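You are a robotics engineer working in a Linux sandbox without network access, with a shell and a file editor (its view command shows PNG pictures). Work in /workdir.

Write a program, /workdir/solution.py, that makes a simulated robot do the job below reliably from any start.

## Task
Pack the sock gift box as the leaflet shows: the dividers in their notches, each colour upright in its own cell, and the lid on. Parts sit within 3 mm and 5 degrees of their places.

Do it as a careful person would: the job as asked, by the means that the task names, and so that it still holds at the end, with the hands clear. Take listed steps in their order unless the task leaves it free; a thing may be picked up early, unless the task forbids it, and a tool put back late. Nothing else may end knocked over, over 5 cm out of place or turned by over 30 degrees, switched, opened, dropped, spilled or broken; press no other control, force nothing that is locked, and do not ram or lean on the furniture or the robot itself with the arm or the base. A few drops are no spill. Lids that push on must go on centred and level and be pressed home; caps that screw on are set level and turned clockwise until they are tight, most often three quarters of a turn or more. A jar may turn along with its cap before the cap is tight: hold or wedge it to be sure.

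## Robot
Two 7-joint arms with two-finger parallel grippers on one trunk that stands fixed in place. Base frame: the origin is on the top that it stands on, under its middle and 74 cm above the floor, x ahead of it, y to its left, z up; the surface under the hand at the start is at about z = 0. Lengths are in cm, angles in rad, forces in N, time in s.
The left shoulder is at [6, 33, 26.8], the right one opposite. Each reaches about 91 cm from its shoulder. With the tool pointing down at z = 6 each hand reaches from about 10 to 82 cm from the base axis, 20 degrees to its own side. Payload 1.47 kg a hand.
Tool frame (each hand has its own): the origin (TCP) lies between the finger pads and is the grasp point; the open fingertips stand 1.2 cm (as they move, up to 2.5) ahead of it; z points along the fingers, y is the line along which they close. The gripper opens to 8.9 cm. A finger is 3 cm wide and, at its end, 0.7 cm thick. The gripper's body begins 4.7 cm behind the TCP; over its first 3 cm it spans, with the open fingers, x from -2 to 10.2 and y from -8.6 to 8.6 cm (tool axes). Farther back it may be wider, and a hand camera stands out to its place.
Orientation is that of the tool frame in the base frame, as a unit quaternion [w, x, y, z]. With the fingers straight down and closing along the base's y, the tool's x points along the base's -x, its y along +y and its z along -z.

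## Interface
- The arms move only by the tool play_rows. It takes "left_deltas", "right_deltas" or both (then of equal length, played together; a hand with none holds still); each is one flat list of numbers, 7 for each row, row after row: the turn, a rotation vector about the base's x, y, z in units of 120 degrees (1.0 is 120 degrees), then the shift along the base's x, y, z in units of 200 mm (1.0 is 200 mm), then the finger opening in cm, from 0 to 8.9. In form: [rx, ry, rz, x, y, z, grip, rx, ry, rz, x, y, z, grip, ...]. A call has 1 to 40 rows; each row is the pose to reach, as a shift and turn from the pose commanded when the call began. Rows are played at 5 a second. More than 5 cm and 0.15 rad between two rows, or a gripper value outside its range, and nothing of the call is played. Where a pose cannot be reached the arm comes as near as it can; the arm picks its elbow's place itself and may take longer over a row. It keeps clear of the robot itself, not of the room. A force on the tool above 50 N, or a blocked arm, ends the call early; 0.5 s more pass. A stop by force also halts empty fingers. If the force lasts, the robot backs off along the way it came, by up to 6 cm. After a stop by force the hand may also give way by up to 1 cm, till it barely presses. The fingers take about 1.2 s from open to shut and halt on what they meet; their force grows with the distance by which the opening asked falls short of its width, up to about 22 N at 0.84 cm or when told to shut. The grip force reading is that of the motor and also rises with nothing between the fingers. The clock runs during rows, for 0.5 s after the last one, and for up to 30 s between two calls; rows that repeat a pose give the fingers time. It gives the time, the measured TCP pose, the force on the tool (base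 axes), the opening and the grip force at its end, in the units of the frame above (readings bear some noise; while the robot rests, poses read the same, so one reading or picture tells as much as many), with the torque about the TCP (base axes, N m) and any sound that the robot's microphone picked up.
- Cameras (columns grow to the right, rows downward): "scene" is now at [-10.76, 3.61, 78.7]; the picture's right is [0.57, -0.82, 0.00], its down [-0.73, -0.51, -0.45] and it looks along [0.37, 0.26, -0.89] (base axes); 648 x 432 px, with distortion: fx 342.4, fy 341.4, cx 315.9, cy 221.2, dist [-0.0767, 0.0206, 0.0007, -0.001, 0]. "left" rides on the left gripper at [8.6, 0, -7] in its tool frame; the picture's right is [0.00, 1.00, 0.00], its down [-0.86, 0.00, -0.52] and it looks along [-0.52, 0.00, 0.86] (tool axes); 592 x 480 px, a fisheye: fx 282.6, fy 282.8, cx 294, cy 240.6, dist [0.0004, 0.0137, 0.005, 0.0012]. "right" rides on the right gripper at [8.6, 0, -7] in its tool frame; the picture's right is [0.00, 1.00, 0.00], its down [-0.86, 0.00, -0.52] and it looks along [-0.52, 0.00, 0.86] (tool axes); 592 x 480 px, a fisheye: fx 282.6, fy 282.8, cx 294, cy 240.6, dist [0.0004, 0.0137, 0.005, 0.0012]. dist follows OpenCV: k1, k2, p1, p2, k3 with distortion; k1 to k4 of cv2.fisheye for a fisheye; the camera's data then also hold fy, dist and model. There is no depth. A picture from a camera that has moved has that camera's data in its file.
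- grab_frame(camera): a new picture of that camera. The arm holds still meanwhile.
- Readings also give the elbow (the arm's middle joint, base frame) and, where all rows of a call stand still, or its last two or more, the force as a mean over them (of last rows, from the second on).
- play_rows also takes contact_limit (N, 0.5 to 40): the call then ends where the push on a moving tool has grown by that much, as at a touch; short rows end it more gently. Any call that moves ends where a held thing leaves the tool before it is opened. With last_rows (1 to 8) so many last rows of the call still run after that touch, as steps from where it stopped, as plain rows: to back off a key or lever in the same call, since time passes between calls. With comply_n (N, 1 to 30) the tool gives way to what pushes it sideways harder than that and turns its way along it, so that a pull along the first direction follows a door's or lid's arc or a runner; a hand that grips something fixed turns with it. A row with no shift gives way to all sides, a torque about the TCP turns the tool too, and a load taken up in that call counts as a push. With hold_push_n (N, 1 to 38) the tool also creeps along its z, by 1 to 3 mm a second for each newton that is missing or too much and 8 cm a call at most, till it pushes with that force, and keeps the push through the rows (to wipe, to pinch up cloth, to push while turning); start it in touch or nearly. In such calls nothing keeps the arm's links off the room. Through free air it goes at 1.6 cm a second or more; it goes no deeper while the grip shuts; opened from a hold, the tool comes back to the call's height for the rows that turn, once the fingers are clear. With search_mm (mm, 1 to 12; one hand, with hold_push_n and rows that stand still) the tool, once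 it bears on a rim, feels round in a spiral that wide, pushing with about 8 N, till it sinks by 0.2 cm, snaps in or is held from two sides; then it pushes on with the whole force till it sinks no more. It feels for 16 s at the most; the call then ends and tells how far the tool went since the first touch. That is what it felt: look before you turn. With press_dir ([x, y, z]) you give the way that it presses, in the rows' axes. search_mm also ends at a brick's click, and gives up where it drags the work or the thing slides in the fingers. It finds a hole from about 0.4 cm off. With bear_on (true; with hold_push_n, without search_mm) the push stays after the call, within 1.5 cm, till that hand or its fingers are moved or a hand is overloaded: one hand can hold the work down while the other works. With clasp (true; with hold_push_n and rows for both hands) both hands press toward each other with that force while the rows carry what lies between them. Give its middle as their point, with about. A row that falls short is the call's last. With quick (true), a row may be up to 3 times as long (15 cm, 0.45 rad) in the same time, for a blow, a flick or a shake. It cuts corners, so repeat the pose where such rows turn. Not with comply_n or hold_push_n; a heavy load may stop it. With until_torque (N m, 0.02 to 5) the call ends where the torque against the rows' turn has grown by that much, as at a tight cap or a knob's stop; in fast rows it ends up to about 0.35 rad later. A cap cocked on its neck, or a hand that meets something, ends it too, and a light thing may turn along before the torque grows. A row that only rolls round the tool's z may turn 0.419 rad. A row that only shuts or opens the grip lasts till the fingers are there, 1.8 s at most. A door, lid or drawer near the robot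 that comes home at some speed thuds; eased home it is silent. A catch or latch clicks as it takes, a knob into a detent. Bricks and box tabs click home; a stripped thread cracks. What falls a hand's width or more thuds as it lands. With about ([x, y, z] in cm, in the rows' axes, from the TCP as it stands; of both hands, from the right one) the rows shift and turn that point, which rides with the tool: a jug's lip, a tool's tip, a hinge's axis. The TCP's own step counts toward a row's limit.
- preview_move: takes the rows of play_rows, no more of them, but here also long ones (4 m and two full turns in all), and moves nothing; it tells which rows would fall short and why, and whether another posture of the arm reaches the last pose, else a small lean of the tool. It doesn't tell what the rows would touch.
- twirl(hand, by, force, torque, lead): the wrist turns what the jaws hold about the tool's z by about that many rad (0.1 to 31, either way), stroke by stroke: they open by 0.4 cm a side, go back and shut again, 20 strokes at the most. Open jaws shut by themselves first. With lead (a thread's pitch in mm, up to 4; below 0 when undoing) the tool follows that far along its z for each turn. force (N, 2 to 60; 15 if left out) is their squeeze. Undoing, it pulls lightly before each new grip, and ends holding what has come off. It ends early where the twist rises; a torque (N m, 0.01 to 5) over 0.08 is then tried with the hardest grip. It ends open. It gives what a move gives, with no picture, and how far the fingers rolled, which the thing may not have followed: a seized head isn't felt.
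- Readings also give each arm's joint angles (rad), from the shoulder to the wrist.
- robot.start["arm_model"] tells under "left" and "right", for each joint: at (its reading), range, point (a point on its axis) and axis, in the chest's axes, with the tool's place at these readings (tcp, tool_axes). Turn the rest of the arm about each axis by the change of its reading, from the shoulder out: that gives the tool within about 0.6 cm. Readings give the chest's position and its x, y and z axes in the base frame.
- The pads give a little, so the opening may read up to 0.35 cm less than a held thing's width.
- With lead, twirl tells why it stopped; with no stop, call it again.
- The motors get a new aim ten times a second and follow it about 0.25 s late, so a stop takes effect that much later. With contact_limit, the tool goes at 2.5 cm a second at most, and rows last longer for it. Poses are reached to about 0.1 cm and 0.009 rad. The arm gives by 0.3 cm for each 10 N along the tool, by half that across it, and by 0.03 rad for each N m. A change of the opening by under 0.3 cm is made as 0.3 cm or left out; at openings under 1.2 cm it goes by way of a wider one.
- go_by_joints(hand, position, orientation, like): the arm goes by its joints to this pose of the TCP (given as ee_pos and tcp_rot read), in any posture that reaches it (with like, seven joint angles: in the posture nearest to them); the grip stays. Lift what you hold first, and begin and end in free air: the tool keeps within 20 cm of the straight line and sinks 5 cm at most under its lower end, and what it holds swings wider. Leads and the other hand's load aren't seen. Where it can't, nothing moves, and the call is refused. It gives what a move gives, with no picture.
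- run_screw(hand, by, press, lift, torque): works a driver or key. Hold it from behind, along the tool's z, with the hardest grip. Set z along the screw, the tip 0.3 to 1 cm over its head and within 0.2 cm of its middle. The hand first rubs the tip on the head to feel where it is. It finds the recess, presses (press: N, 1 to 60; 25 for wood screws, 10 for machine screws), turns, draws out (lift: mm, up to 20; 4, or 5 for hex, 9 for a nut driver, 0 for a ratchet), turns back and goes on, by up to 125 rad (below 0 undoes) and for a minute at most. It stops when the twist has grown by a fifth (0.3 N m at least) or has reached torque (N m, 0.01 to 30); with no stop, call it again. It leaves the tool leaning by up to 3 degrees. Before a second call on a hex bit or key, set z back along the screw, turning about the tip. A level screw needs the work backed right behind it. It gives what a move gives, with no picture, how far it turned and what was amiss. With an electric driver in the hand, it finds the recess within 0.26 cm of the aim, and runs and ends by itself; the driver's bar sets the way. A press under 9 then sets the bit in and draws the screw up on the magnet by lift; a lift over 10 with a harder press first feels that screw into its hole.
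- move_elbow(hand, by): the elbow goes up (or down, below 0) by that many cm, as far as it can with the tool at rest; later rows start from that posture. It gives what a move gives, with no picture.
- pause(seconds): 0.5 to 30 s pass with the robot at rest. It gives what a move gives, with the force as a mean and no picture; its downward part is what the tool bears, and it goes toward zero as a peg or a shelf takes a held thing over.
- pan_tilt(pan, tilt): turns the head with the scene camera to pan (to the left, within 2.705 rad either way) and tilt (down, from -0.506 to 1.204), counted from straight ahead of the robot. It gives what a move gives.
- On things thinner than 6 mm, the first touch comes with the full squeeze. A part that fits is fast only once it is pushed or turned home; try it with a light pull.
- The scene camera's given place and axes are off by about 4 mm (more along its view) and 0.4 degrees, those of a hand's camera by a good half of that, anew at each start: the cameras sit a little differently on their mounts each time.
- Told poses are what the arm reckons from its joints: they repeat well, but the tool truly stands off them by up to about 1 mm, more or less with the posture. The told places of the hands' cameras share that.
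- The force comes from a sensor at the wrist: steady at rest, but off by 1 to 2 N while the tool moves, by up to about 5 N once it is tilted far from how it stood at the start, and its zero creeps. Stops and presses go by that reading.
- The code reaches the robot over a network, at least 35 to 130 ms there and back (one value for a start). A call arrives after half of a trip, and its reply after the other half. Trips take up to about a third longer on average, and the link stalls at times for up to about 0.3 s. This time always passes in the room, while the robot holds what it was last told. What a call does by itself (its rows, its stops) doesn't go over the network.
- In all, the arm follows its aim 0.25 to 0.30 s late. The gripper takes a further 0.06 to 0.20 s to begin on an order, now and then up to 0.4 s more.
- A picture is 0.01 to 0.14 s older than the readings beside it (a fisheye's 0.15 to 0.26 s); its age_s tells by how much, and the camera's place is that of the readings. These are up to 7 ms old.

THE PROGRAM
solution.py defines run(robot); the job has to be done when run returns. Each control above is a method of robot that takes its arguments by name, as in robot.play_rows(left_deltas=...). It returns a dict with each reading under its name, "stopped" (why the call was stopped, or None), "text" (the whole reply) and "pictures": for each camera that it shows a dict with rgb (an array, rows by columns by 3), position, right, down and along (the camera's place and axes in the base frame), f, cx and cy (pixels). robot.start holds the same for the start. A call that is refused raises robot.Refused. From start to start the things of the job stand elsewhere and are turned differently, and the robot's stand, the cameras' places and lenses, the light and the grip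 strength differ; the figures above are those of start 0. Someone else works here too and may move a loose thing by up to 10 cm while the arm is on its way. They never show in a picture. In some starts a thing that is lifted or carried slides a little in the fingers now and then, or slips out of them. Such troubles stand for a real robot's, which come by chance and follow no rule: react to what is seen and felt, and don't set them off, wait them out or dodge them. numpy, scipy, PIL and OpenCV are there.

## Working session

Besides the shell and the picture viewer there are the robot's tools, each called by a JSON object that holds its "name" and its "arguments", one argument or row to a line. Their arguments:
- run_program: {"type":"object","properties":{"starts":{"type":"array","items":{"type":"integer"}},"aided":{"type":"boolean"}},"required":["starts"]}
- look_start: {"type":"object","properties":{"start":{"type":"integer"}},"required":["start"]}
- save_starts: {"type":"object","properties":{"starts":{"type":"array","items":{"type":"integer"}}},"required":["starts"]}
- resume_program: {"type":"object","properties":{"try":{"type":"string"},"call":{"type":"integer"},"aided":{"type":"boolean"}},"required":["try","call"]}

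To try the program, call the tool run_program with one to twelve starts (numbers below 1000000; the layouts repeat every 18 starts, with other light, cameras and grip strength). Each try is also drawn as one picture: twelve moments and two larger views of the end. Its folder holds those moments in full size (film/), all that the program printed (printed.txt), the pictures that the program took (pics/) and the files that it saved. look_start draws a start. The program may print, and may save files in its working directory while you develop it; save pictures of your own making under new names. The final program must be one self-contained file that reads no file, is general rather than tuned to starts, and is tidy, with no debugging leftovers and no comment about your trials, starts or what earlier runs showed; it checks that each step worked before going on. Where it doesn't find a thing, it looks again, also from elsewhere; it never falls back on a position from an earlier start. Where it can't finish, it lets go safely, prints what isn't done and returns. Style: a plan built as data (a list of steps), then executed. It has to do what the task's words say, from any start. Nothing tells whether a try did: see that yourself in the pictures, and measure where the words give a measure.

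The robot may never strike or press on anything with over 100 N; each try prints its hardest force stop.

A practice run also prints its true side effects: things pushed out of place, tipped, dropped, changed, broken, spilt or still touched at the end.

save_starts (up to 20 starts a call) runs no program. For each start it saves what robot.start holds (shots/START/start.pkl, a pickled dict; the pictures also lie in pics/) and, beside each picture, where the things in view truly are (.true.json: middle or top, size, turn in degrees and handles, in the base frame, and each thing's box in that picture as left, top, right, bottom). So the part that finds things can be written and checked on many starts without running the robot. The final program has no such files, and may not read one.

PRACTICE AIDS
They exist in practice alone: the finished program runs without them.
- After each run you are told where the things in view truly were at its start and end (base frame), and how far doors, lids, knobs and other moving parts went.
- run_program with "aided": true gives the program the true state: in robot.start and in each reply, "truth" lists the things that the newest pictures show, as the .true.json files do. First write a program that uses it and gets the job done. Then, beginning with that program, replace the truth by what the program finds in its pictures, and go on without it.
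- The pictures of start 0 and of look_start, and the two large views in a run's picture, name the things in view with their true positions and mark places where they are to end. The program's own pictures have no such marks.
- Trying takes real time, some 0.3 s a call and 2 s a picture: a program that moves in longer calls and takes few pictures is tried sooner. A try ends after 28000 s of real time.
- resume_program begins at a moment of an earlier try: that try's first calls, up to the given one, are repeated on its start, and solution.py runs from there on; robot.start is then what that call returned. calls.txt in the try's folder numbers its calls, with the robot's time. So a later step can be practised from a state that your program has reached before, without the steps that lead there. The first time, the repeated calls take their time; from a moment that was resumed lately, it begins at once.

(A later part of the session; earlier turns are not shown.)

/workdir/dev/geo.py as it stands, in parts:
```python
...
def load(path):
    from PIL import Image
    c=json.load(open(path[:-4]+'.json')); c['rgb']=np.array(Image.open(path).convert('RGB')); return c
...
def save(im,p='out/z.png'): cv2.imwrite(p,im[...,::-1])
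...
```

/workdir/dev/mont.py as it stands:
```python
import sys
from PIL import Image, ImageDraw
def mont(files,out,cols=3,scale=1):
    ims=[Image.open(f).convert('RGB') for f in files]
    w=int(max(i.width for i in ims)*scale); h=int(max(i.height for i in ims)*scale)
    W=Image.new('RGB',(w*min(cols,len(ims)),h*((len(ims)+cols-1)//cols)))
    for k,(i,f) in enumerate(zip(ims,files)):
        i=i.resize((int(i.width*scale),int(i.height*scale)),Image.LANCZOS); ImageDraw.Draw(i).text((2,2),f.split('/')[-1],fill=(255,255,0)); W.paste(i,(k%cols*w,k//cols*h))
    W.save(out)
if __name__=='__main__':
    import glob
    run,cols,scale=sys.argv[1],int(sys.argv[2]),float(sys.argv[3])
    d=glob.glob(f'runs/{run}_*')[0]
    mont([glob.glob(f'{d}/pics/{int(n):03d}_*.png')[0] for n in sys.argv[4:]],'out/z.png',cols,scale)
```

```bash
cd /workdir; R=$(ls -d runs/* | tail -1); echo $R; sed -e "s/'size': [^]]*], //g; s/, 'box': [^]]*]//g; s/ \[\]$//; s/  */ /g" $R/printed.txt | cut -c1-420
```

```text
runs/005_start0
 right t 2.3 to [35. -5. 30.] err [ 0.05 0. -0.08] [-0.11 0. 0.11] F [0.0, 0.0, 0.1] M [0.02, 0.01, 0.0] w 8.89 0.2 None ['left_mean force', 'right_mean force']
 left t 9.0 to [26.7 30. 14. ] err [-0.02 0. -0.04] [-0. -0.11 0.11] F [-0.2, -0.1, 0.2] M [0.01, -0.02, 0.0] w 8.89 0.1 None ['left_mean force', 'right_mean force']
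pic left 4
 left t 12.9 to [26.7 30. 14. ] err [0.03 0.02 0. ] [-0.16 0. 0. ] F [-0.1, -0.1, 0.6] M [0.01, -0.01, 0.0] w 8.89 0.0 None ['left_mean force', 'right_mean force']
pic left 6
 left t 16.7 to [26.7 30. 14. ] err [0.01 0. 0.04] [-0.11 0. 0.11] F [0.0, -0.2, 0.1] M [0.02, -0.01, 0.01] w 8.89 0.1 None ['left_mean force', 'right_mean force']
pic left 8
 left t 20.6 to [26.7 30. 14. ] err [0.06 0.01 0.01] [-0.16 0. 0.16] F [0.1, -0.1, 0.2] M [0.01, 0.02, 0.01] w 8.89 0.0 None ['left_mean force', 'right_mean force']
pic left 10
 left t 22.2 to [26.7 30. 22. ] err [-0.06 -0.02 0.03] [-0.16 0. 0.16] F [0.0, 0.2, 0.0] M [-0.03, 0.01, 0.0] w 8.89 0.0 None ['left_mean force', 'right_mean force']
pic left 12
 left t 24.1 to [26.7 30. 10. ] err [-0.03 0.02 0.04] [-0.16 0. 0.16] F [-0.1, 0.0, 0.3] M [-0.01, -0.02, 0.01] w 8.89 0.1 None ['left_mean force', 'right_mean force']
pic left 14
[ 0.11 0.18 -0.06 -0.71 -0.09 0.73 0. 0.01 0. ] [(np.int64(312), np.float64(0.24)), (np.int64(312), np.float64(0.18)), (np.int64(312), np.float64(0.37)), (np.int64(312), np.float64(0.2)), (np.int64(312), np.float64(0.22)), (np.int64(276), np.float64(0.17))]
hold left t 25.5 to [26.7 30. 10. ] err [-0.03 0.02 0.05] [-0.16 0. 0.16] F [-0.3, 0.0, 0.2] M [0.0, -0.05, 0.01] w 8.89 0.0 None ['left_mean force', 'right_mean force']
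 left t 26.6 to [26.75 30. 10. ] err [-0.04 0.02 0.04] [-0.16 0. 0.16] F [0.0, 0.1, 0.4] M [-0.02, 0.0, 0.01] w 8.89 0.0 None ['left_mean force', 'right_mean force']
 left t 27.8 to [26.8 30. 10. ] err [ 0.05 -0.01 0.03] [-0.16 0. 0.16] F [-0.1, 0.0, 0.2] M [0.0, -0.02, 0.01] w 8.89 0.0 None ['left_mean force', 'right_mean force']
 left t 29.0 to [26.8 30.05 10. ] err [0. 0.02 0.04] [-0.16 0. 0.16] F [-0.1, 0.1, 0.3] M [-0.02, -0.02, 0.01] w 8.89 0.1 None ['left_mean force', 'right_mean force']
 left t 30.2 to [26.7 30. 10. ] err [0.01 0. 0.03] [-0.16 0. -0.09] F [-0.1, 0.0, 0.2] M [0.0, -0.01, 0.01] w 8.89 0.0 None ['left_mean force', 'right_mean force']
 left t 31.4 to [26.7 30. 10. ] err [0.02 0. 0.03] [-0.16 0. 0.13] F [-0.2, 0.1, 0.2] M [-0.02, -0.02, 0.01] w 8.89 0.1 None ['left_mean force', 'right_mean force']
 left t 32.5 to [26.7 30. 10. ] err [0.02 0. 0.03] [-0.39 0. -0.32] F [0.2, 0.1, 0.1] M [-0.02, 0.04, 0.01] w 8.89 0.0 None ['left_mean force', 'right_mean force']
 left t 33.7 to [26.7 30. 10. ] err [0.02 0. 0.03] [-0.16 -0. -0.32] F [0.1, 0.2, 0.1] M [-0.04, 0.02, 0.01] w 8.89 0.1 None ['left_mean force', 'right_mean force']
 right t 37.5 to [34.7 13. 17. ] err [ 0.07 -3.63 2.56] [ -5.27 3.1 -24.03] F [-0.1, -0.3, 0.2] M [0.02, -0.01, 0.0] w 8.89 0.0 None ['right hand out of reach, approached as far as the arm can']
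 left t 39.1 to [26.72 30.01 16. ] err [ 0.03 0. -0.02] [-0.16 0. -0. ] F [0.0, 0.2, 0.0] M [-0.03, 0.01, 0.01] w 8.89 0.0 None ['left_mean force', 'right_mean force']
 left t 42.3 to [22.4 62. 11. ] err [-0.07 -0.01 -0.02] [0.11 0.2 0.03] F [0.1, -0.2, 0.1] M [0.03, 0.02, 0.0] w 2.21 0.0 None ['left_mean force', 'right_mean force']
pic left 26
div [-0.05 -0.02 0. ] 144 144
 left t 45.5 to [22.35 62.03 5.7 ] err [ 0.01 -0.02 -0.03] [ 0.11 0.2 -0.11] F [-0.1, 0.2, 0.3] M [-0.04, -0.01, 0.01] w 2.21 0.0 None ['left_mean force', 'right_mean force']
pic left 28
shut left t 47.8 to [22.35 62.03 5.7 ] err [ 0.01 -0.01 -0.03] [ 0.11 0.2 -0.11] F [-0.1, 0.2, 0.1] M [-0.02, -0.04, 0.01] w 0.29 19.2 None ['left_mean force', 'right_mean force']
pic left 30
 left t 49.6 to [22.35 62.03 6.7 ] err [ 0.01 -0.01 0. ] [ 0.11 0.2 -0.11] F [0.1, 0.2, 0.0] M [-0.03, 0.02, 0.0] w 0.29 19.3 None ['left_mean force', 'right_mean force']
 left t 51.8 to [22.35 62.03 12.7 ] err [-0.01 -0.01 0.01] [ 0.11 0.2 -0.11] F [-0.2, 0.1, -0.1] M [-0.02, -0.03, 0.0] w 0.29 19.8 None ['left_mean force', 'right_mean force']
pic left 33
[{'name': 'long divider', 'centre': [22.3, 62.0, 10.1], 'yaw': -57.0, 'tilt': 0, 'foot_top_z': [8.2, 12.1]}, {'name': 'short divider', 'centre': [13.8, 56.4, 3.1], 'yaw': -57.0, 'tilt': 0, 'foot_top_z': [1.2, 5.0]}, {'name': 'short divider', 'centre': [16.7, 58.3, 3.1], 'yaw': -57.0, 'tilt': 0, 'foot_top_z': [1.2, 5.0]}, {'name': 'short divider', 'centre': [19.5, 60.1, 3.1], 'yaw': -57.0, 'tilt': 0, 'foot_top_z': [1.
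 left t 55.0 to [24.72 29.98 12.87] err [-0.06 -0.02 -0.01] [ 0.04 0.14 -0.11] F [-0.2, 0.0, 0.0] M [0.0, -0.02, 0.01] w 0.29 19.7 None ['left_mean force', 'right_mean force']
pic left 35
pic right 36
 left t 56.6 to [24.72 29.98 9.47] err [0.05 0.05 0. ] [ 0.04 0.14 -0.11] F [-0.3, 0.3, 0.1] M [-0.04, -0.03, 0.01] w 0.29 18.0 None ['left_mean force', 'right_mean force']
pic left 38
pic right 39
[{'name': 'long divider', 'centre': [24.7, 30.0, 6.9], 'yaw': -93.0, 'tilt': 0, 'foot_top_z': [5.0, 8.8]}]
insert 3.8 left t 58.9 to [24.72 29.98 8.67] err [-0.03 -0.05 0.01] [ 0.04 0.14 -0.11] F [0.5, 0.2, 0.0] M [-0.03, 0.05, 0.03] w 0.29 19.2 None ['left_mean force', 'right_mean force']
insert 3.2 left t 60.7 to [24.72 29.98 8.07] err [-0.06 0. 0.01] [ 0.04 0.14 -0.11] F [0.0, 0.2, -0.1] M [-0.04, 0.0, 0.01] w 0.29 19.0 None ['left_mean force', 'right_mean force']
insert 2.6 left t 62.5 to [24.72 29.98 7.47] err [-0.02 0. -0.02] [ 0.04 0.14 -0.11] F [0.1, 0.1, 0.3] M [-0.01, 0.02, 0.01] w 0.29 19.3 None ['left_mean force', 'right_mean force']
insert 2 left t 64.5 to [24.72 29.98 6.87] err [-0.02 -0.01 0.01] [ 0.04 0.14 -0.11] F [-0.1, 0.3, -0.3] M [-0.04, -0.01, 0.0] w 0.29 19.0 None ['left_mean force', 'right_mean force']
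insert 1.2 left t 66.6 to [24.72 29.98 6.07] err [0.01 0.01 0.01] [ 0.04 0.14 -0.11] F [-0.1, 0.0, 0.0] M [-0.01, -0.02, 0.01] w 0.29 18.9 None ['left_mean force', 'right_mean force']
insert 0.6 left t 68.6 to [24.72 29.98 5.47] err [ 0. 0. -0.01] [ 0.04 0.14 -0.11] F [0.1, 0.0, -0.3] M [0.0, 0.01, 0.01] w 0.29 19.0 None ['left_mean force', 'right_mean force']
insert 0.15 left t 70.2 to [24.72 29.98 5.02] err [ 0.01 -0.01 0.01] [ 0.04 0.14 -0.11] F [0.1, 0.1, -0.1] M [-0.01, 0.01, 0.01] w 0.29 19.0 None ['left_mean force', 'right_mean force']
insert 0 left t 71.6 to [24.72 29.98 4.87] err [-0.04 -0.03 0. ] [ 0.04 0.14 -0.11] F [0.0, 0.1, 0.2] M [0.01, -0.01, 0.0] w 0.29 19.3 None ['left_mean force', 'right_mean force']
insert -0.15 left t 73.0 to [24.72 29.98 4.72] err [ 0.05 -0.02 0.13] [-0.12 0.14 -0.28] F [0.6, 0.3, 4.7] M [0.23, -0.01, -0.13] w 0.31 19.0 None ['left_mean force', 'right_mean force']
insert -0.3 left t 73.9 to [24.72 29.98 4.57] err [ 0.08 -0.03 0.29] [-0.12 0.14 -0.11] F [0.0, -0.2, 1.7] M [0.03, -0.03, -0.08] w 0.29 19.7 stopped in row 2 (left hand): the force on the tool changed by as much as was asked; the commanded pose now lies on the row's line, as far along as the tool got ['stopped in row 2 (left hand)']
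pic left 50
pic right 51
 left t 75.6 to [24.8 29.95 4.86] err [ 0. 0. -0.01] [ 0. -0. -0.] F [0.2, 0.2, 0.1] M [-0.04, 0.04, 0.01] w 2.21 0.1 None ['left_mean force', 'right_mean force']
 left t 77.8 to [24.8 29.95 10.86] err [0. 0.03 0.02] [ 0. -0. -0.] F [0.2, 0.2, 0.0] M [-0.04, 0.03, 0.0] w 2.21 0.1 None ['left_mean force', 'right_mean force']
pic left 54
[{'name': 'sock box', 'centre': [24.7, 30.0, 2.2], 'yaw': -93.0, 'tilt': 0, 'foot_top_z': [0.0, 4.4]}, {'name': 'long divider', 'centre': [24.7, 29.9, 2.3], 'yaw': -93.0, 'tilt': 0, 'foot_top_z': [0.4, 4.2]}, {'name': 'sock box lid', 'centre': [40.7, 31.1, 3.2], 'yaw': -89.0, 'tilt': 0, 'foot_top_z': [0.0, 6.4]}]
 left t 79.3 to [24.8 29.98 16. ] err [-0.06 0.02 0. ] [ 0. -0. 0.08] F [0.0, 0.3, -0.1] M [-0.05, 0.0, 0.0] w 2.21 0.2 None ['left_mean force', 'right_mean force']
 left t 82.3 to [21.13 57.72 11. ] err [-0.08 0.04 -0.06] [0.05 0.1 0.03] F [0.3, 0.0, 0.2] M [0.0, 0.04, 0.01] w 2.21 0.1 None ['left_mean force', 'right_mean force']
pic left 57
div [-0.03 -0.05 -0. ] 73 78
 left t 85.4 to [21.07 57.71 5.7 ] err [-0.07 -0.02 0.03] [ 0.01 0.26 -0.04] F [-0.3, 0.3, 0.2] M [-0.06, -0.04, 0.01] w 2.21 0.0 None ['left_mean force', 'right_mean force']
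pic left 59
shut left t 87.5 to [21.07 57.71 5.7 ] err [ 0.02 -0. 0.02] [ 0.01 0.26 -0.04] F [-0.1, 0.2, 0.0] M [-0.03, -0.02, 0.01] w 0.29 19.4 None ['left_mean force', 'right_mean force']
pic left 61
 left t 89.3 to [21.07 57.71 6.7 ] err [-0.06 0.01 -0.01] [ 0.05 0.1 -0.04] F [0.3, 0.2, -0.3] M [0.0, 0.03, 0.01] w 0.29 18.8 None ['left_mean force', 'right_mean force']
 left t 91.5 to [21.07 57.71 12.7 ] err [-0.05 -0.02 -0.01] [0.05 0.1 0.12] F [-0.2, 0.0, 0.3] M [-0.01, -0.03, 0.0] w 0.29 18.8 None ['left_mean force', 'right_mean force']
pic left 64
[{'name': 'long divider', 'centre': [24.7, 29.9, 2.3], 'yaw': -93.0, 'tilt': 0, 'foot_top_z': [0.4, 4.2]}, {'name': 'short divider', 'centre': [13.8, 56.4, 3.1], 'yaw': -57.0, 'tilt': 0, 'foot_top_z': [1.2, 5.0]}, {'name': 'short divider', 'centre': [16.7, 58.2, 3.1], 'yaw': -57.0, 'tilt': 0, 'foot_top_z': [1.2, 5.0]}, {'name': 'short divider', 'centre': [19.5, 60.1, 10.1], 'yaw': -57.0, 'tilt': 0, 'foot_top_z': [8.2
 left t 94.2 to [27.87 35.68 12.92] err [ 0.01 -0.03 -0.03] [-0.14 -0.03 -0.11] F [-0.2, 0.4, 0.2] M [-0.06, -0.04, 0.0] w 0.29 18.9 None ['left_mean force', 'right_mean force']
pic left 66
pic right 67
 left t 95.7 to [27.87 35.68 9.52] err [-0.04 0.06 0.01] [-0.02 -0.04 -0.23] F [0.1, 0.3, 0.3] M [-0.04, 0.01, 0.01] w 0.29 19.0 None ['left_mean force', 'right_mean force']
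pic left 69
pic right 70
[{'name': 'long divider', 'centre': [24.7, 29.9, 2.3], 'yaw': -93.0, 'tilt': 0, 'foot_top_z': [0.4, 4.2]}, {'name': 'short divider', 'centre': [13.8, 56.4, 3.1], 'yaw': -57.0, 'tilt': 0, 'foot_top_z': [1.2, 5.0]}, {'name': 'short divider', 'centre': [16.7, 58.2, 3.1], 'yaw': -57.0, 'tilt': 0, 'foot_top_z': [1.2, 5.0]}, {'name': 'short divider', 'centre': [25.0, 35.8, 6.9], 'yaw': -3.0, 'tilt': 0, 'foot_top_z': [5.0, 
insert 3.8 left t 98.0 to [27.87 35.68 8.72] err [0.01 0.04 0. ] [-0.02 -0.04 -0.23] F [-0.4, -0.3, 0.3] M [0.05, -0.06, 0.01] w 0.29 19.1 None ['left_mean force', 'right_mean force']
insert 3.2 left t 99.8 to [27.87 35.68 8.12] err [-0.02 0.01 -0.02] [-0.02 -0.04 -0.12] F [-0.2, 0.5, 0.2] M [-0.07, -0.03, 0.0] w 0.29 18.8 None ['left_mean force', 'right_mean force']
insert 2.6 left t 101.6 to [27.87 35.68 7.52] err [-0.04 0.01 -0.01] [-0.02 -0.04 -0.12] F [0.0, 0.0, 0.0] M [0.0, 0.01, 0.01] w 0.29 19.0 None ['left_mean force', 'right_mean force']
insert 2 left t 103.6 to [27.87 35.68 6.92] err [-0.03 -0. 0.03] [-0.02 -0.04 -0.23] F [-0.2, 0.2, 0.2] M [-0.04, -0.03, 0.01] w 0.29 18.9 None ['left_mean force', 'right_mean force']
insert 1.2 left t 105.8 to [27.87 35.68 6.12] err [-0.03 0.03 0.05] [-0.02 -0.04 -0.12] F [0.1, 0.0, 0.0] M [0.0, 0.02, 0.0] w 0.29 18.7 None ['left_mean force', 'right_mean force']
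insert 0.6 left t 107.7 to [27.87 35.68 5.52] err [-0.02 0.02 0.02] [-0.02 0.08 -0.23] F [0.0, 0.0, 0.3] M [-0.01, 0.0, 0.01] w 0.29 18.9 None ['left_mean force', 'right_mean force']
insert 0.15 left t 109.3 to [27.87 35.68 5.07] err [-0.07 0.04 -0. ] [-0.02 0.08 -0.23] F [-0.1, 0.4, -0.2] M [-0.06, -0.02, 0.0] w 0.29 18.9 None ['left_mean force', 'right_mean force']
insert 0 left t 110.7 to [27.87 35.68 4.92] err [-0.03 0.01 0.02] [-0.02 -0.04 -0.23] F [-0.2, 0.3, -0.2] M [-0.05, -0.02, 0.0] w 0.29 18.9 None ['left_mean force', 'right_mean force']
insert -0.15 left t 112.1 to [27.87 35.68 4.77] err [0.01 0.02 0.14] [-0.02 0.08 -0.12] F [-0.8, 0.4, 4.2] M [-0.02, -0.01, 0.01] w 0.29 18.3 None ['left_mean force', 'right_mean force']
insert -0.3 left t 113.2 to [27.87 35.68 4.62] err [ 0.02 -0. 0.29] [-0.14 -0.03 -0.11] F [0.0, 0.3, 1.1] M [-0.07, -0.02, 0.01] w 0.29 19.0 stopped in row 3 (left hand): the force on the tool changed by as much as was asked; the commanded pose now lies on the row's line, as far along as the tool got ['left_mean force', 'right_mean force', 'stopped in row 3 (left hand)']
pic left 81
pic right 82
 left t 115.1 to [27.89 35.68 4.91] err [0. 0. 0.] [ 0. -0. -0.] F [-0.4, 0.3, 0.0] M [-0.05, -0.06, 0.01] w 2.21 0.0 None ['left_mean force', 'right_mean force']
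 left t 117.3 to [27.89 35.68 10.91] err [ 0.03 0.02 -0.05] [ 0. -0. -0.] F [-0.1, 0.2, 0.2] M [-0.03, -0.02, 0.0] w 2.21 0.0 None ['left_mean force', 'right_mean force']
pic left 85
[{'name': 'sock box', 'centre': [24.7, 30.0, 2.2], 'yaw': -93.0, 'tilt': 0, 'foot_top_z': [0.0, 4.4]}, {'name': 'long divider', 'centre': [24.7, 30.0, 2.3], 'yaw': -92.0, 'tilt': 0, 'foot_top_z': [0.4, 4.2]}, {'name': 'short divider', 'centre': [13.8, 56.4, 3.1], 'yaw': -57.0, 'tilt': 0, 'foot_top_z': [1.2, 5.0]}, {'name': 'short divider', 'centre': [16.7, 58.2, 3.1], 'yaw': -57.0, 'tilt': 0, 'foot_top_z': [1.2, 5.0]
 right t 121.9 to [35. -5. 30.] err [ 0.08 -3.65 2.66] [ -5.43 3. -24.26] F [0.1, 0.1, 0.2] M [0.0, 0.01, 0.0] w 8.89 0.1 None ['left_mean force', 'right_mean force']
 left t 123.3 to [27.89 35.68 16.91] err [-0.01 0.01 -0.03] [ 0. -0. -0.] F [-0.4, 0.2, 0.0] M [-0.04, -0.06, 0.0] w 2.21 0.1 None ['left_mean force', 'right_mean force']
 left t 126.5 to [26.2 11.9 13. ] err [ 0.01 -0.01 -0.02] [0.09 0.21 0.08] F [-0.2, 0.2, 0.0] M [-0.04, -0.03, 0.0] w 7.49 0.1 None ['left_mean force', 'right_mean force']
pic left 89
 left t 130.1 to [26.2 11.9 6.6] err [-0.04 -0.01 -0.05] [0.09 0.21 0.08] F [-0.2, 0.0, -0.1] M [-0.01, -0.03, 0.01] w 7.49 0.0 None ['left_mean force', 'right_mean force']
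pic left 91
roll left t 131.8 to [26.2 11.9 6.6] err [-0.04 -0.01 -0.05] [0.09 0.21 0.08] F [-0.3, 0.4, 0.0] M [-0.06, -0.04, 0.01] w 5.41 0.1 None ['left_mean force', 'right_mean force']
roll left t 133.0 to [26.2 11.9 6.6] err [-0.04 -0.01 -0.05] [0.09 0.21 0.08] F [-0.3, 0.0, -0.1] M [0.0, -0.05, 0.01] w 4.99 0.0 None ['left_mean force', 'right_mean force']
roll left t 134.1 to [26.2 11.9 6.6] err [-0.04 -0.01 -0.05] [0.09 0.21 0.08] F [-0.5, 0.3, -0.1] M [-0.03, -0.06, 0.0] w 4.81 3.2 None ['left_mean force', 'right_mean force']
roll left t 135.5 to [26.2 11.9 6.6] err [-0.04 -0.01 -0.04] [0.09 0.21 0.08] F [-0.6, 0.4, 0.4] M [-0.06, -0.08, 0.0] w 4.81 11.9 None ['left_mean force', 'right_mean force']
roll left t 136.9 to [26.2 11.9 6.6] err [-0.04 -0.01 -0.04] [0.09 0.21 0.08] F [-0.4, 0.4, 0.1] M [-0.06, -0.06, 0.01] w 4.81 21.0 None ['left_mean force', 'right_mean force']
roll left t 138.1 to [26.2 11.9 6.6] err [-0.04 -0.01 -0.04] [0.09 0.21 0.08] F [-0.4, 0.3, 0.2] M [-0.05, -0.05, 0.01] w 4.81 21.7 None ['left_mean force', 'right_mean force']
pic left 98
 left t 140.7 to [26.2 11.9 14.6] err [-0.02 0.01 0.01] [0.09 0.21 0.08] F [-0.5, 0.3, -0.9] M [-0.05, -0.08, 0.0] w 4.81 20.9 None ['left_mean force', 'right_mean force']
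pic left 100
[{'name': 'white sock roll', 'centre': [26.2, 11.9, 11.1], 'yaw': 93.0, 'tilt': 0, 'foot_top_z': [8.0, 14.2]}]
 right t 144.8 to [34.2 -2.1 12. ] err [ 0.13 -3.93 4.51] [-13.27 18.26 -28.98] F [0.1, 0.0, 0.1] M [-0.02, 0.03, 0.02] w 8.89 0.0 None ['right hand out of reach, approached as far as the arm can']
pic right 102
 right t 149.4 to [ 35. -10. 30.] err [ 0.11 -3.92 4.53] [-11.19 6.41 -34.39] F [0.0, 0.1, 0.1] M [-0.01, -0.01, 0.0] w 8.89 0.1 None ['left_mean force', 'right_mean force']
 left t 152.4 to [22.18 38.8 12.5 ] err [-0.03 -0.03 -0.03] [0.35 0.22 0.19] F [-0.7, 0.5, -0.7] M [-0.08, -0.1, 0.01] w 4.81 21.5 None ['left_mean force', 'right_mean force']
pic left 105
 left t 155.7 to [22.18 38.8 7. ] err [ 0.02 -0. -0.01] [0.3 0.12 0.19] F [-0.3, 0.3, -0.6] M [-0.04, -0.04, 0.01] w 4.76 20.9 None ['left_mean force', 'right_mean force']
pic left 107
 left t 157.5 to [22.18 38.8 7. ] err [ 0.02 -0. -0.01] [0.3 0.12 0.19] F [-0.5, 0.3, -0.2] M [-0.04, -0.08, 0.01] w 6.16 0.1 None ['left_mean force', 'right_mean force']
 left t 159.9 to [22.18 38.8 14. ] err [-0.02 -0.06 0. ] [0.3 0.12 0.19] F [-0.6, 0.6, -0.5] M [-0.08, -0.09, 0.01] w 6.16 0.0 None ['left_mean force', 'right_mean force']
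pic left 110
[{'name': 'white sock roll', 'centre': [22.2, 38.8, 3.5], 'yaw': 94.0, 'tilt': 0, 'foot_top_z': [0.4, 6.6]}]
 left t 162.6 to [40.7 31.1 13. ] err [ 0.03 -0.01 0.02] [-0. 0.34 0.03] F [-0.4, 0.2, -0.3] M [-0.03, -0.06, 0.0] w 6.97 0.1 None ['left_mean force', 'right_mean force']
pic left 112
 left t 166.0 to [40.7 31.1 6.9] err [ 0.01 -0.01 -0.03] [-0. 0.34 0.03] F [-0.2, 0.6, 0.0] M [-0.1, -0.03, 0.01] w 6.97 0.1 None ['left_mean force', 'right_mean force']
pic left 114
bow left t 168.1 to [40.7 31.1 6.9] err [ 0.02 0. -0.01] [-0. 0.34 0.03] F [-0.2, 0.5, -0.3] M [-0.13, -0.04, 0.02] w 4.0 21.7 None ['left_mean force', 'right_mean force']
pic left 116
 left t 170.8 to [40.7 31.1 14.9] err [-0.01 -0.01 -0.04] [-0. 0.34 0.03] F [-0.8, 0.6, -0.5] M [-0.1, -0.12, 0.01] w 4.0 21.6 None ['left_mean force', 'right_mean force']
pic left 118
[{'name': 'sock box lid', 'centre': [40.7, 31.1, 11.2], 'yaw': -89.0, 'tilt': 0, 'foot_top_z': [8.0, 14.4]}]
 left t 173.0 to [24.74 29.99 14.89] err [-0.01 0.02 -0.04] [ 0.22 -0.12 0.04] F [-0.5, 0.5, -0.3] M [-0.07, -0.08, 0.0] w 4.0 21.9 None ['left_mean force', 'right_mean force']
 left t 174.2 to [24.74 29.99 12.09] err [-0.01 0. -0.05] [ 0.22 -0.12 0.04] F [-0.6, 0.5, -0.4] M [-0.07, -0.08, 0.01] w 4.0 21.6 None ['left_mean force', 'right_mean force']
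pic left 121
lid 4.4 left t 176.4 to [24.74 29.99 11.29] err [ 0. 0.01 -0.03] [ 0.22 -0.12 0.04] F [-0.4, 0.6, -0.5] M [-0.09, -0.06, 0.01] w 4.0 21.8 None ['left_mean force', 'right_mean force']
lid 4 left t 178.0 to [24.74 29.99 10.89] err [ 0.01 -0.01 0.01] [ 0.22 -0.12 0.04] F [-0.6, 0.6, -0.6] M [-0.09, -0.07, 0.01] w 4.0 21.8 None ['left_mean force', 'right_mean force']
lid 3.6 left t 179.6 to [24.74 29.99 10.49] err [ 0.02 -0.01 -0.02] [ 0.22 -0.12 0.04] F [-0.4, 0.7, -0.2] M [-0.11, -0.06, 0.01] w 4.0 21.9 None ['left_mean force', 'right_mean force']
lid 3.2 left t 181.2 to [24.74 29.99 10.09] err [ 0.02 -0.04 0.02] [ 0.22 -0.12 0.04] F [-0.4, 0.4, -0.4] M [-0.05, -0.05, 0.01] w 4.0 21.9 None ['left_mean force', 'right_mean force']
lid 3 left t 182.6 to [24.74 29.99 9.89] err [-0.03 0.05 0.02] [ 0.1 -0.12 0.04] F [-0.7, 0.6, 0.2] M [-0.18, -0.1, 0.03] w 4.0 21.3 None ['left_mean force', 'right_mean force']
lid 2.8 left t 183.9 to [24.74 29.99 9.69] err [0.06 0. 0.18] [ 0.1 -0.12 -0.07] F [-0.7, 0.4, 5.1] M [0.21, -0.14, 0.17] w 4.0 21.6 None ['left_mean force', 'right_mean force']
lid 2.6 left t 185.3 to [24.74 29.99 9.49] err [ 0.08 -0.03 0.35] [ 0.33 -0.24 -0.07] F [-1.0, 3.1, 12.3] M [-0.07, -0.03, -0.12] w 4.0 22.3 None ['left_mean force', 'right_mean force']
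lid 2.2 left t 186.9 to [24.74 29.99 9.09] err [ 0.09 -0.03 0.73] [ 0.33 -0.24 -0.07] F [-2.0, 1.7, 19.9] M [0.03, -0.08, -0.08] w 4.0 22.1 None ['left_mean force', 'right_mean force']
lid 1.8 left t 188.4 to [24.74 29.99 8.69] err [ 0.11 -0.06 1.01] [ 0.1 -0.23 -0.07] F [0.0, -0.3, 3.0] M [0.12, -0.02, -0.06] w 4.0 21.5 stopped in row 5 (left hand): the force on the tool changed by as much as was asked; the commanded pose now lies on the row's line, as far along as the tool got ['left_mean force', 'right_mean force', 'stopped in row 5 (left hand)']
pic left 131
 left t 190.5 to [24.85 29.93 9.7 ] err [ 0.04 0.01 -0.09] [-0. 0. -0.] F [-0.9, 0.4, -0.1] M [-0.06, -0.13, 0.01] w 6.97 0.0 None ['left_mean force', 'right_mean force']
 left t 193.1 to [24.85 29.93 17.7 ] err [ 0. 0.03 -0.04] [-0. 0. -0.] F [-0.3, 0.6, -0.4] M [-0.09, -0.04, 0.01] w 6.97 0.1 None ['left_mean force', 'right_mean force']
pic left 134
[{'name': 'sock box', 'centre': [24.8, 30.0, 2.2], 'yaw': -92.0, 'tilt': 0, 'foot_top_z': [0.0, 4.4]}, {'name': 'sock box lid', 'centre': [24.9, 29.9, 6.2], 'yaw': -92.0, 'tilt': 0, 'foot_top_z': [3.0, 9.4]}]
cpu 2.082192251 calls 135
```

```bash
cd /workdir; python3 dev/mont.py 005 3 1.1 26 30 38 39 69 70; cp out/z.png out/z1.png; python3 dev/mont.py 005 3 1.1 89 98 105 110 121 134
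```

```text
Traceback (most recent call last):
  File "/workdir/dev/mont.py", line 14, in <module>
    mont([glob.glob(f'{d}/pics/{int(n):03d}_*.png')[0] for n in sys.argv[4:]],'out/z.png',cols,scale)
          ~~~~~~~~~~~~~~~~~~~~~~~~~~~~~~~~~~~~~~~~~^^^
IndexError: list index out of range
Traceback (most recent call last):
  File "/workdir/dev/mont.py", line 14, in <module>
    mont([glob.glob(f'{d}/pics/{int(n):03d}_*.png')[0] for n in sys.argv[4:]],'out/z.png',cols,scale)
          ~~~~~~~~~~~~~~~~~~~~~~~~~~~~~~~~~~~~~~~~~^^^
IndexError: list index out of range
```

View /workdir/out/z1.png

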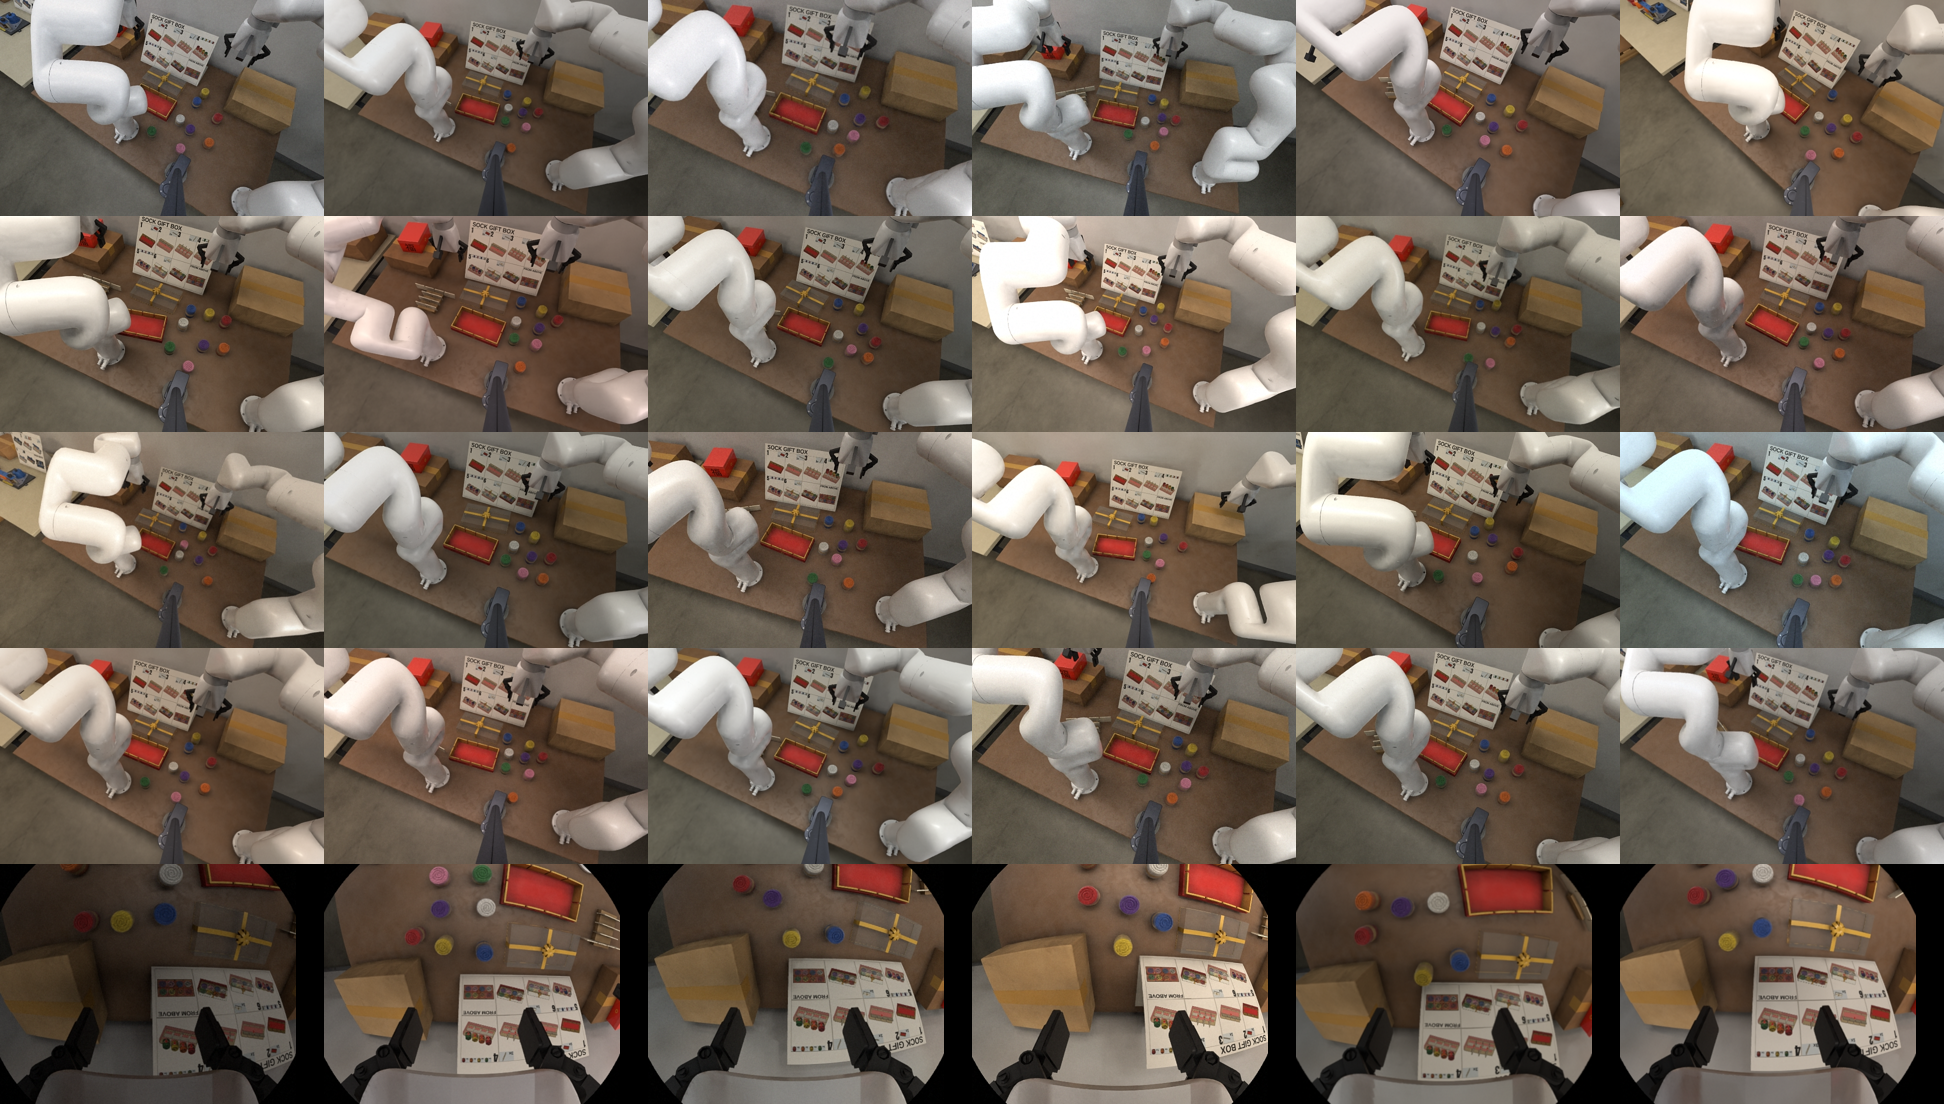

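View /workdir/out/z.png

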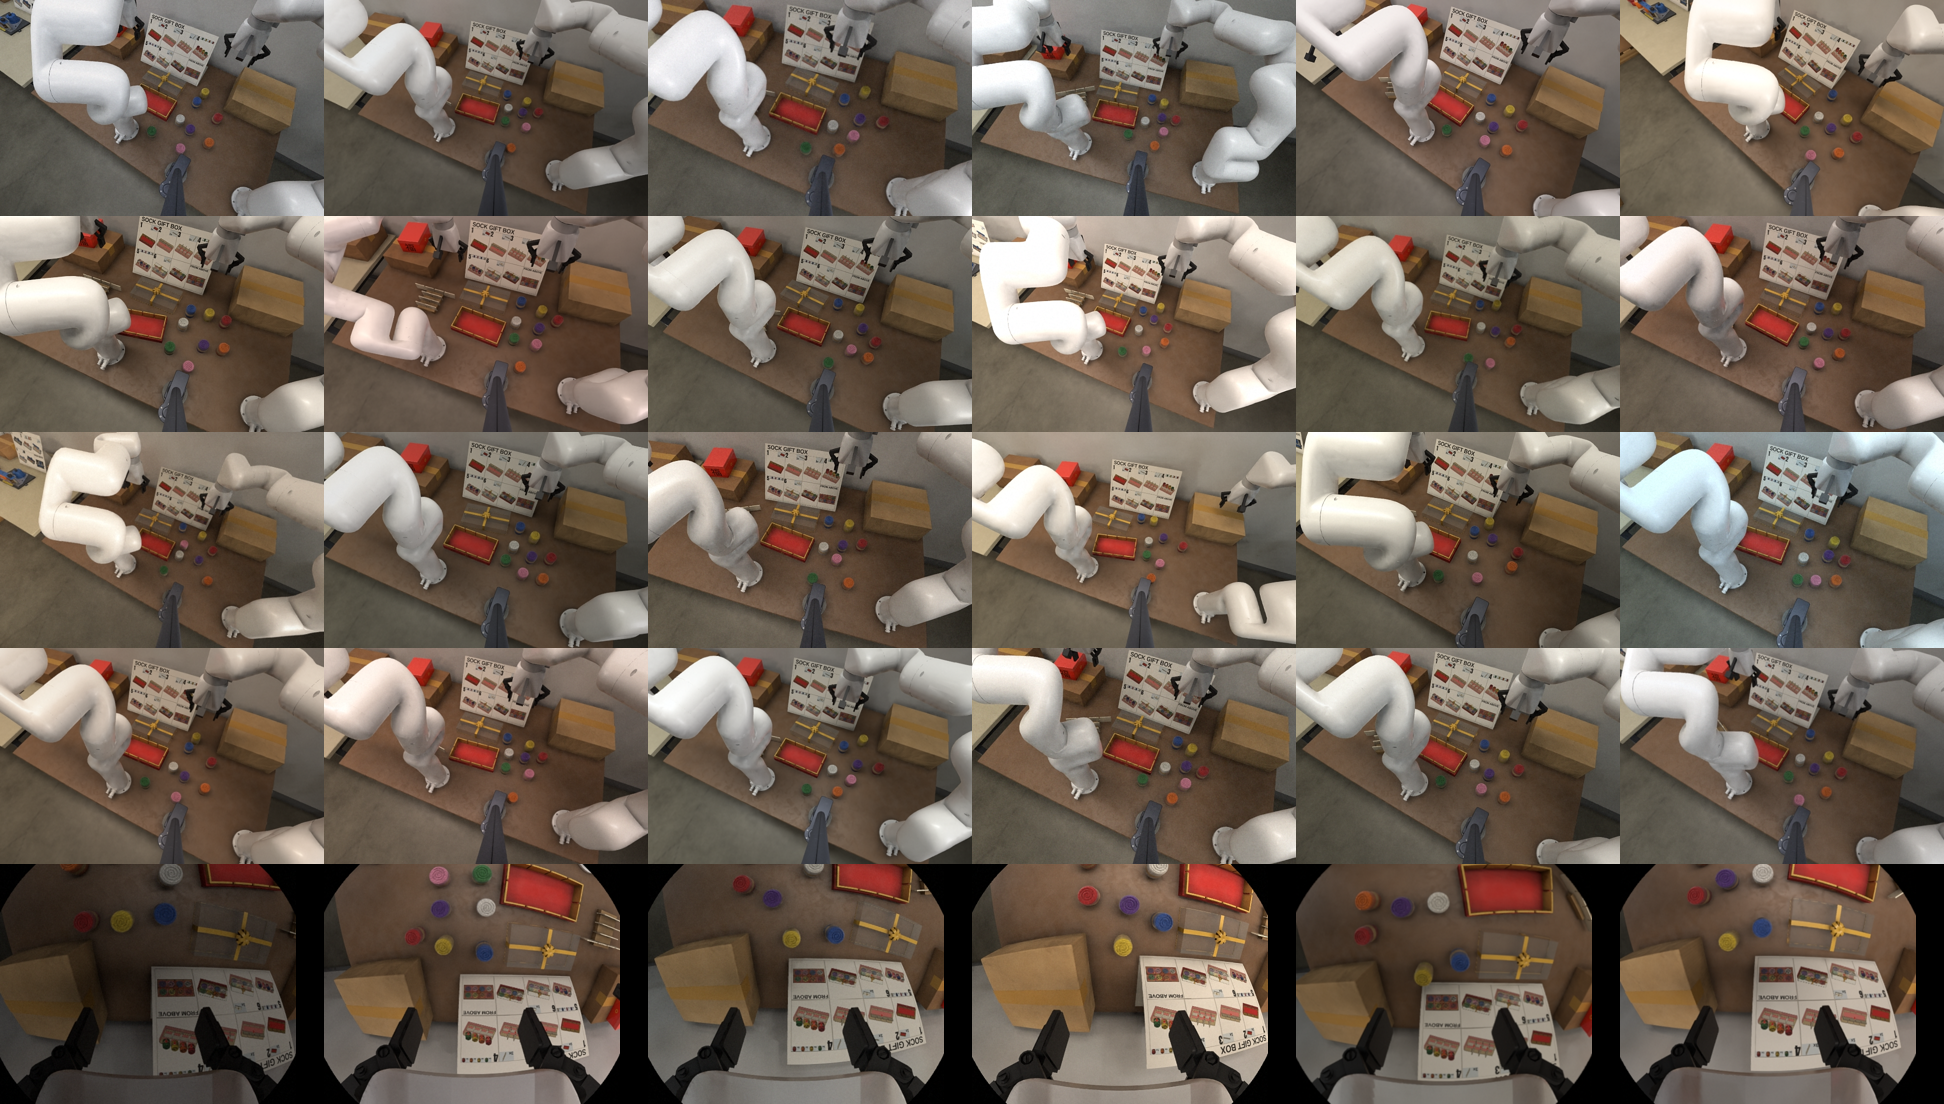

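```bash
cd /workdir; cat >> dev/geo.py <<'E'
import glob, os
def rundir(run): return glob.glob(f'runs/{int(run):03d}_*')[0]
def runlog(run):
    d=rundir(run); log=pickle.load(open(d+'/log.pkl','rb'))
    files=sorted([f for f in glob.glob(d+'/pics/*.png') if not os.path.basename(f).startswith('000')],key=lambda f:int(os.path.basename(f).split('_')[0]))
    idx=[i for i,l in enumerate(log) if l[0]=='grab_frame' and isinstance(l[2],dict)]
    if len(idx)!=len(files): print('count differs',len(idx),len(files))
    return log,dict(zip(idx[::-1],files[::-1]))
E
cat > dev/mont.py <<'E'
import sys,os
from PIL import Image, ImageDraw
import geo
def mont(files,out,cols=3,scale=1,names=None):
    ims=[Image.open(f).convert('RGB') for f in files]
    w=int(max(i.width for i in ims)*scale); h=int(max(i.height for i in ims)*scale)
    W=Image.new('RGB',(w*min(cols,len(ims)),h*((len(ims)+cols-1)//cols)))
    for k,(i,f) in enumerate(zip(ims,names or files)):
        i=i.resize((int(i.width*scale),int(i.height*scale)),Image.LANCZOS); ImageDraw.Draw(i).text((2,2),f.split('/')[-1],fill=(255,255,0)); W.paste(i,(k%cols*w,k//cols*h))
    W.save(out)
if __name__=='__main__':
    if os.path.exists('out/z.png'): os.remove('out/z.png')
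    run,cols,scale=sys.argv[1],int(sys.argv[2]),float(sys.argv[3])
    log,F=geo.runlog(run)
    mont([F[int(n)] for n in sys.argv[4:]],'out/z.png',cols,scale,sys.argv[4:])
E
python3 dev/mont.py 5 3 1 26 30 38 39 69 70; cp out/z.png out/z1.png; python3 dev/mont.py 5 3 1 89 98 105 110 121 134
```

```text
(no output)
```

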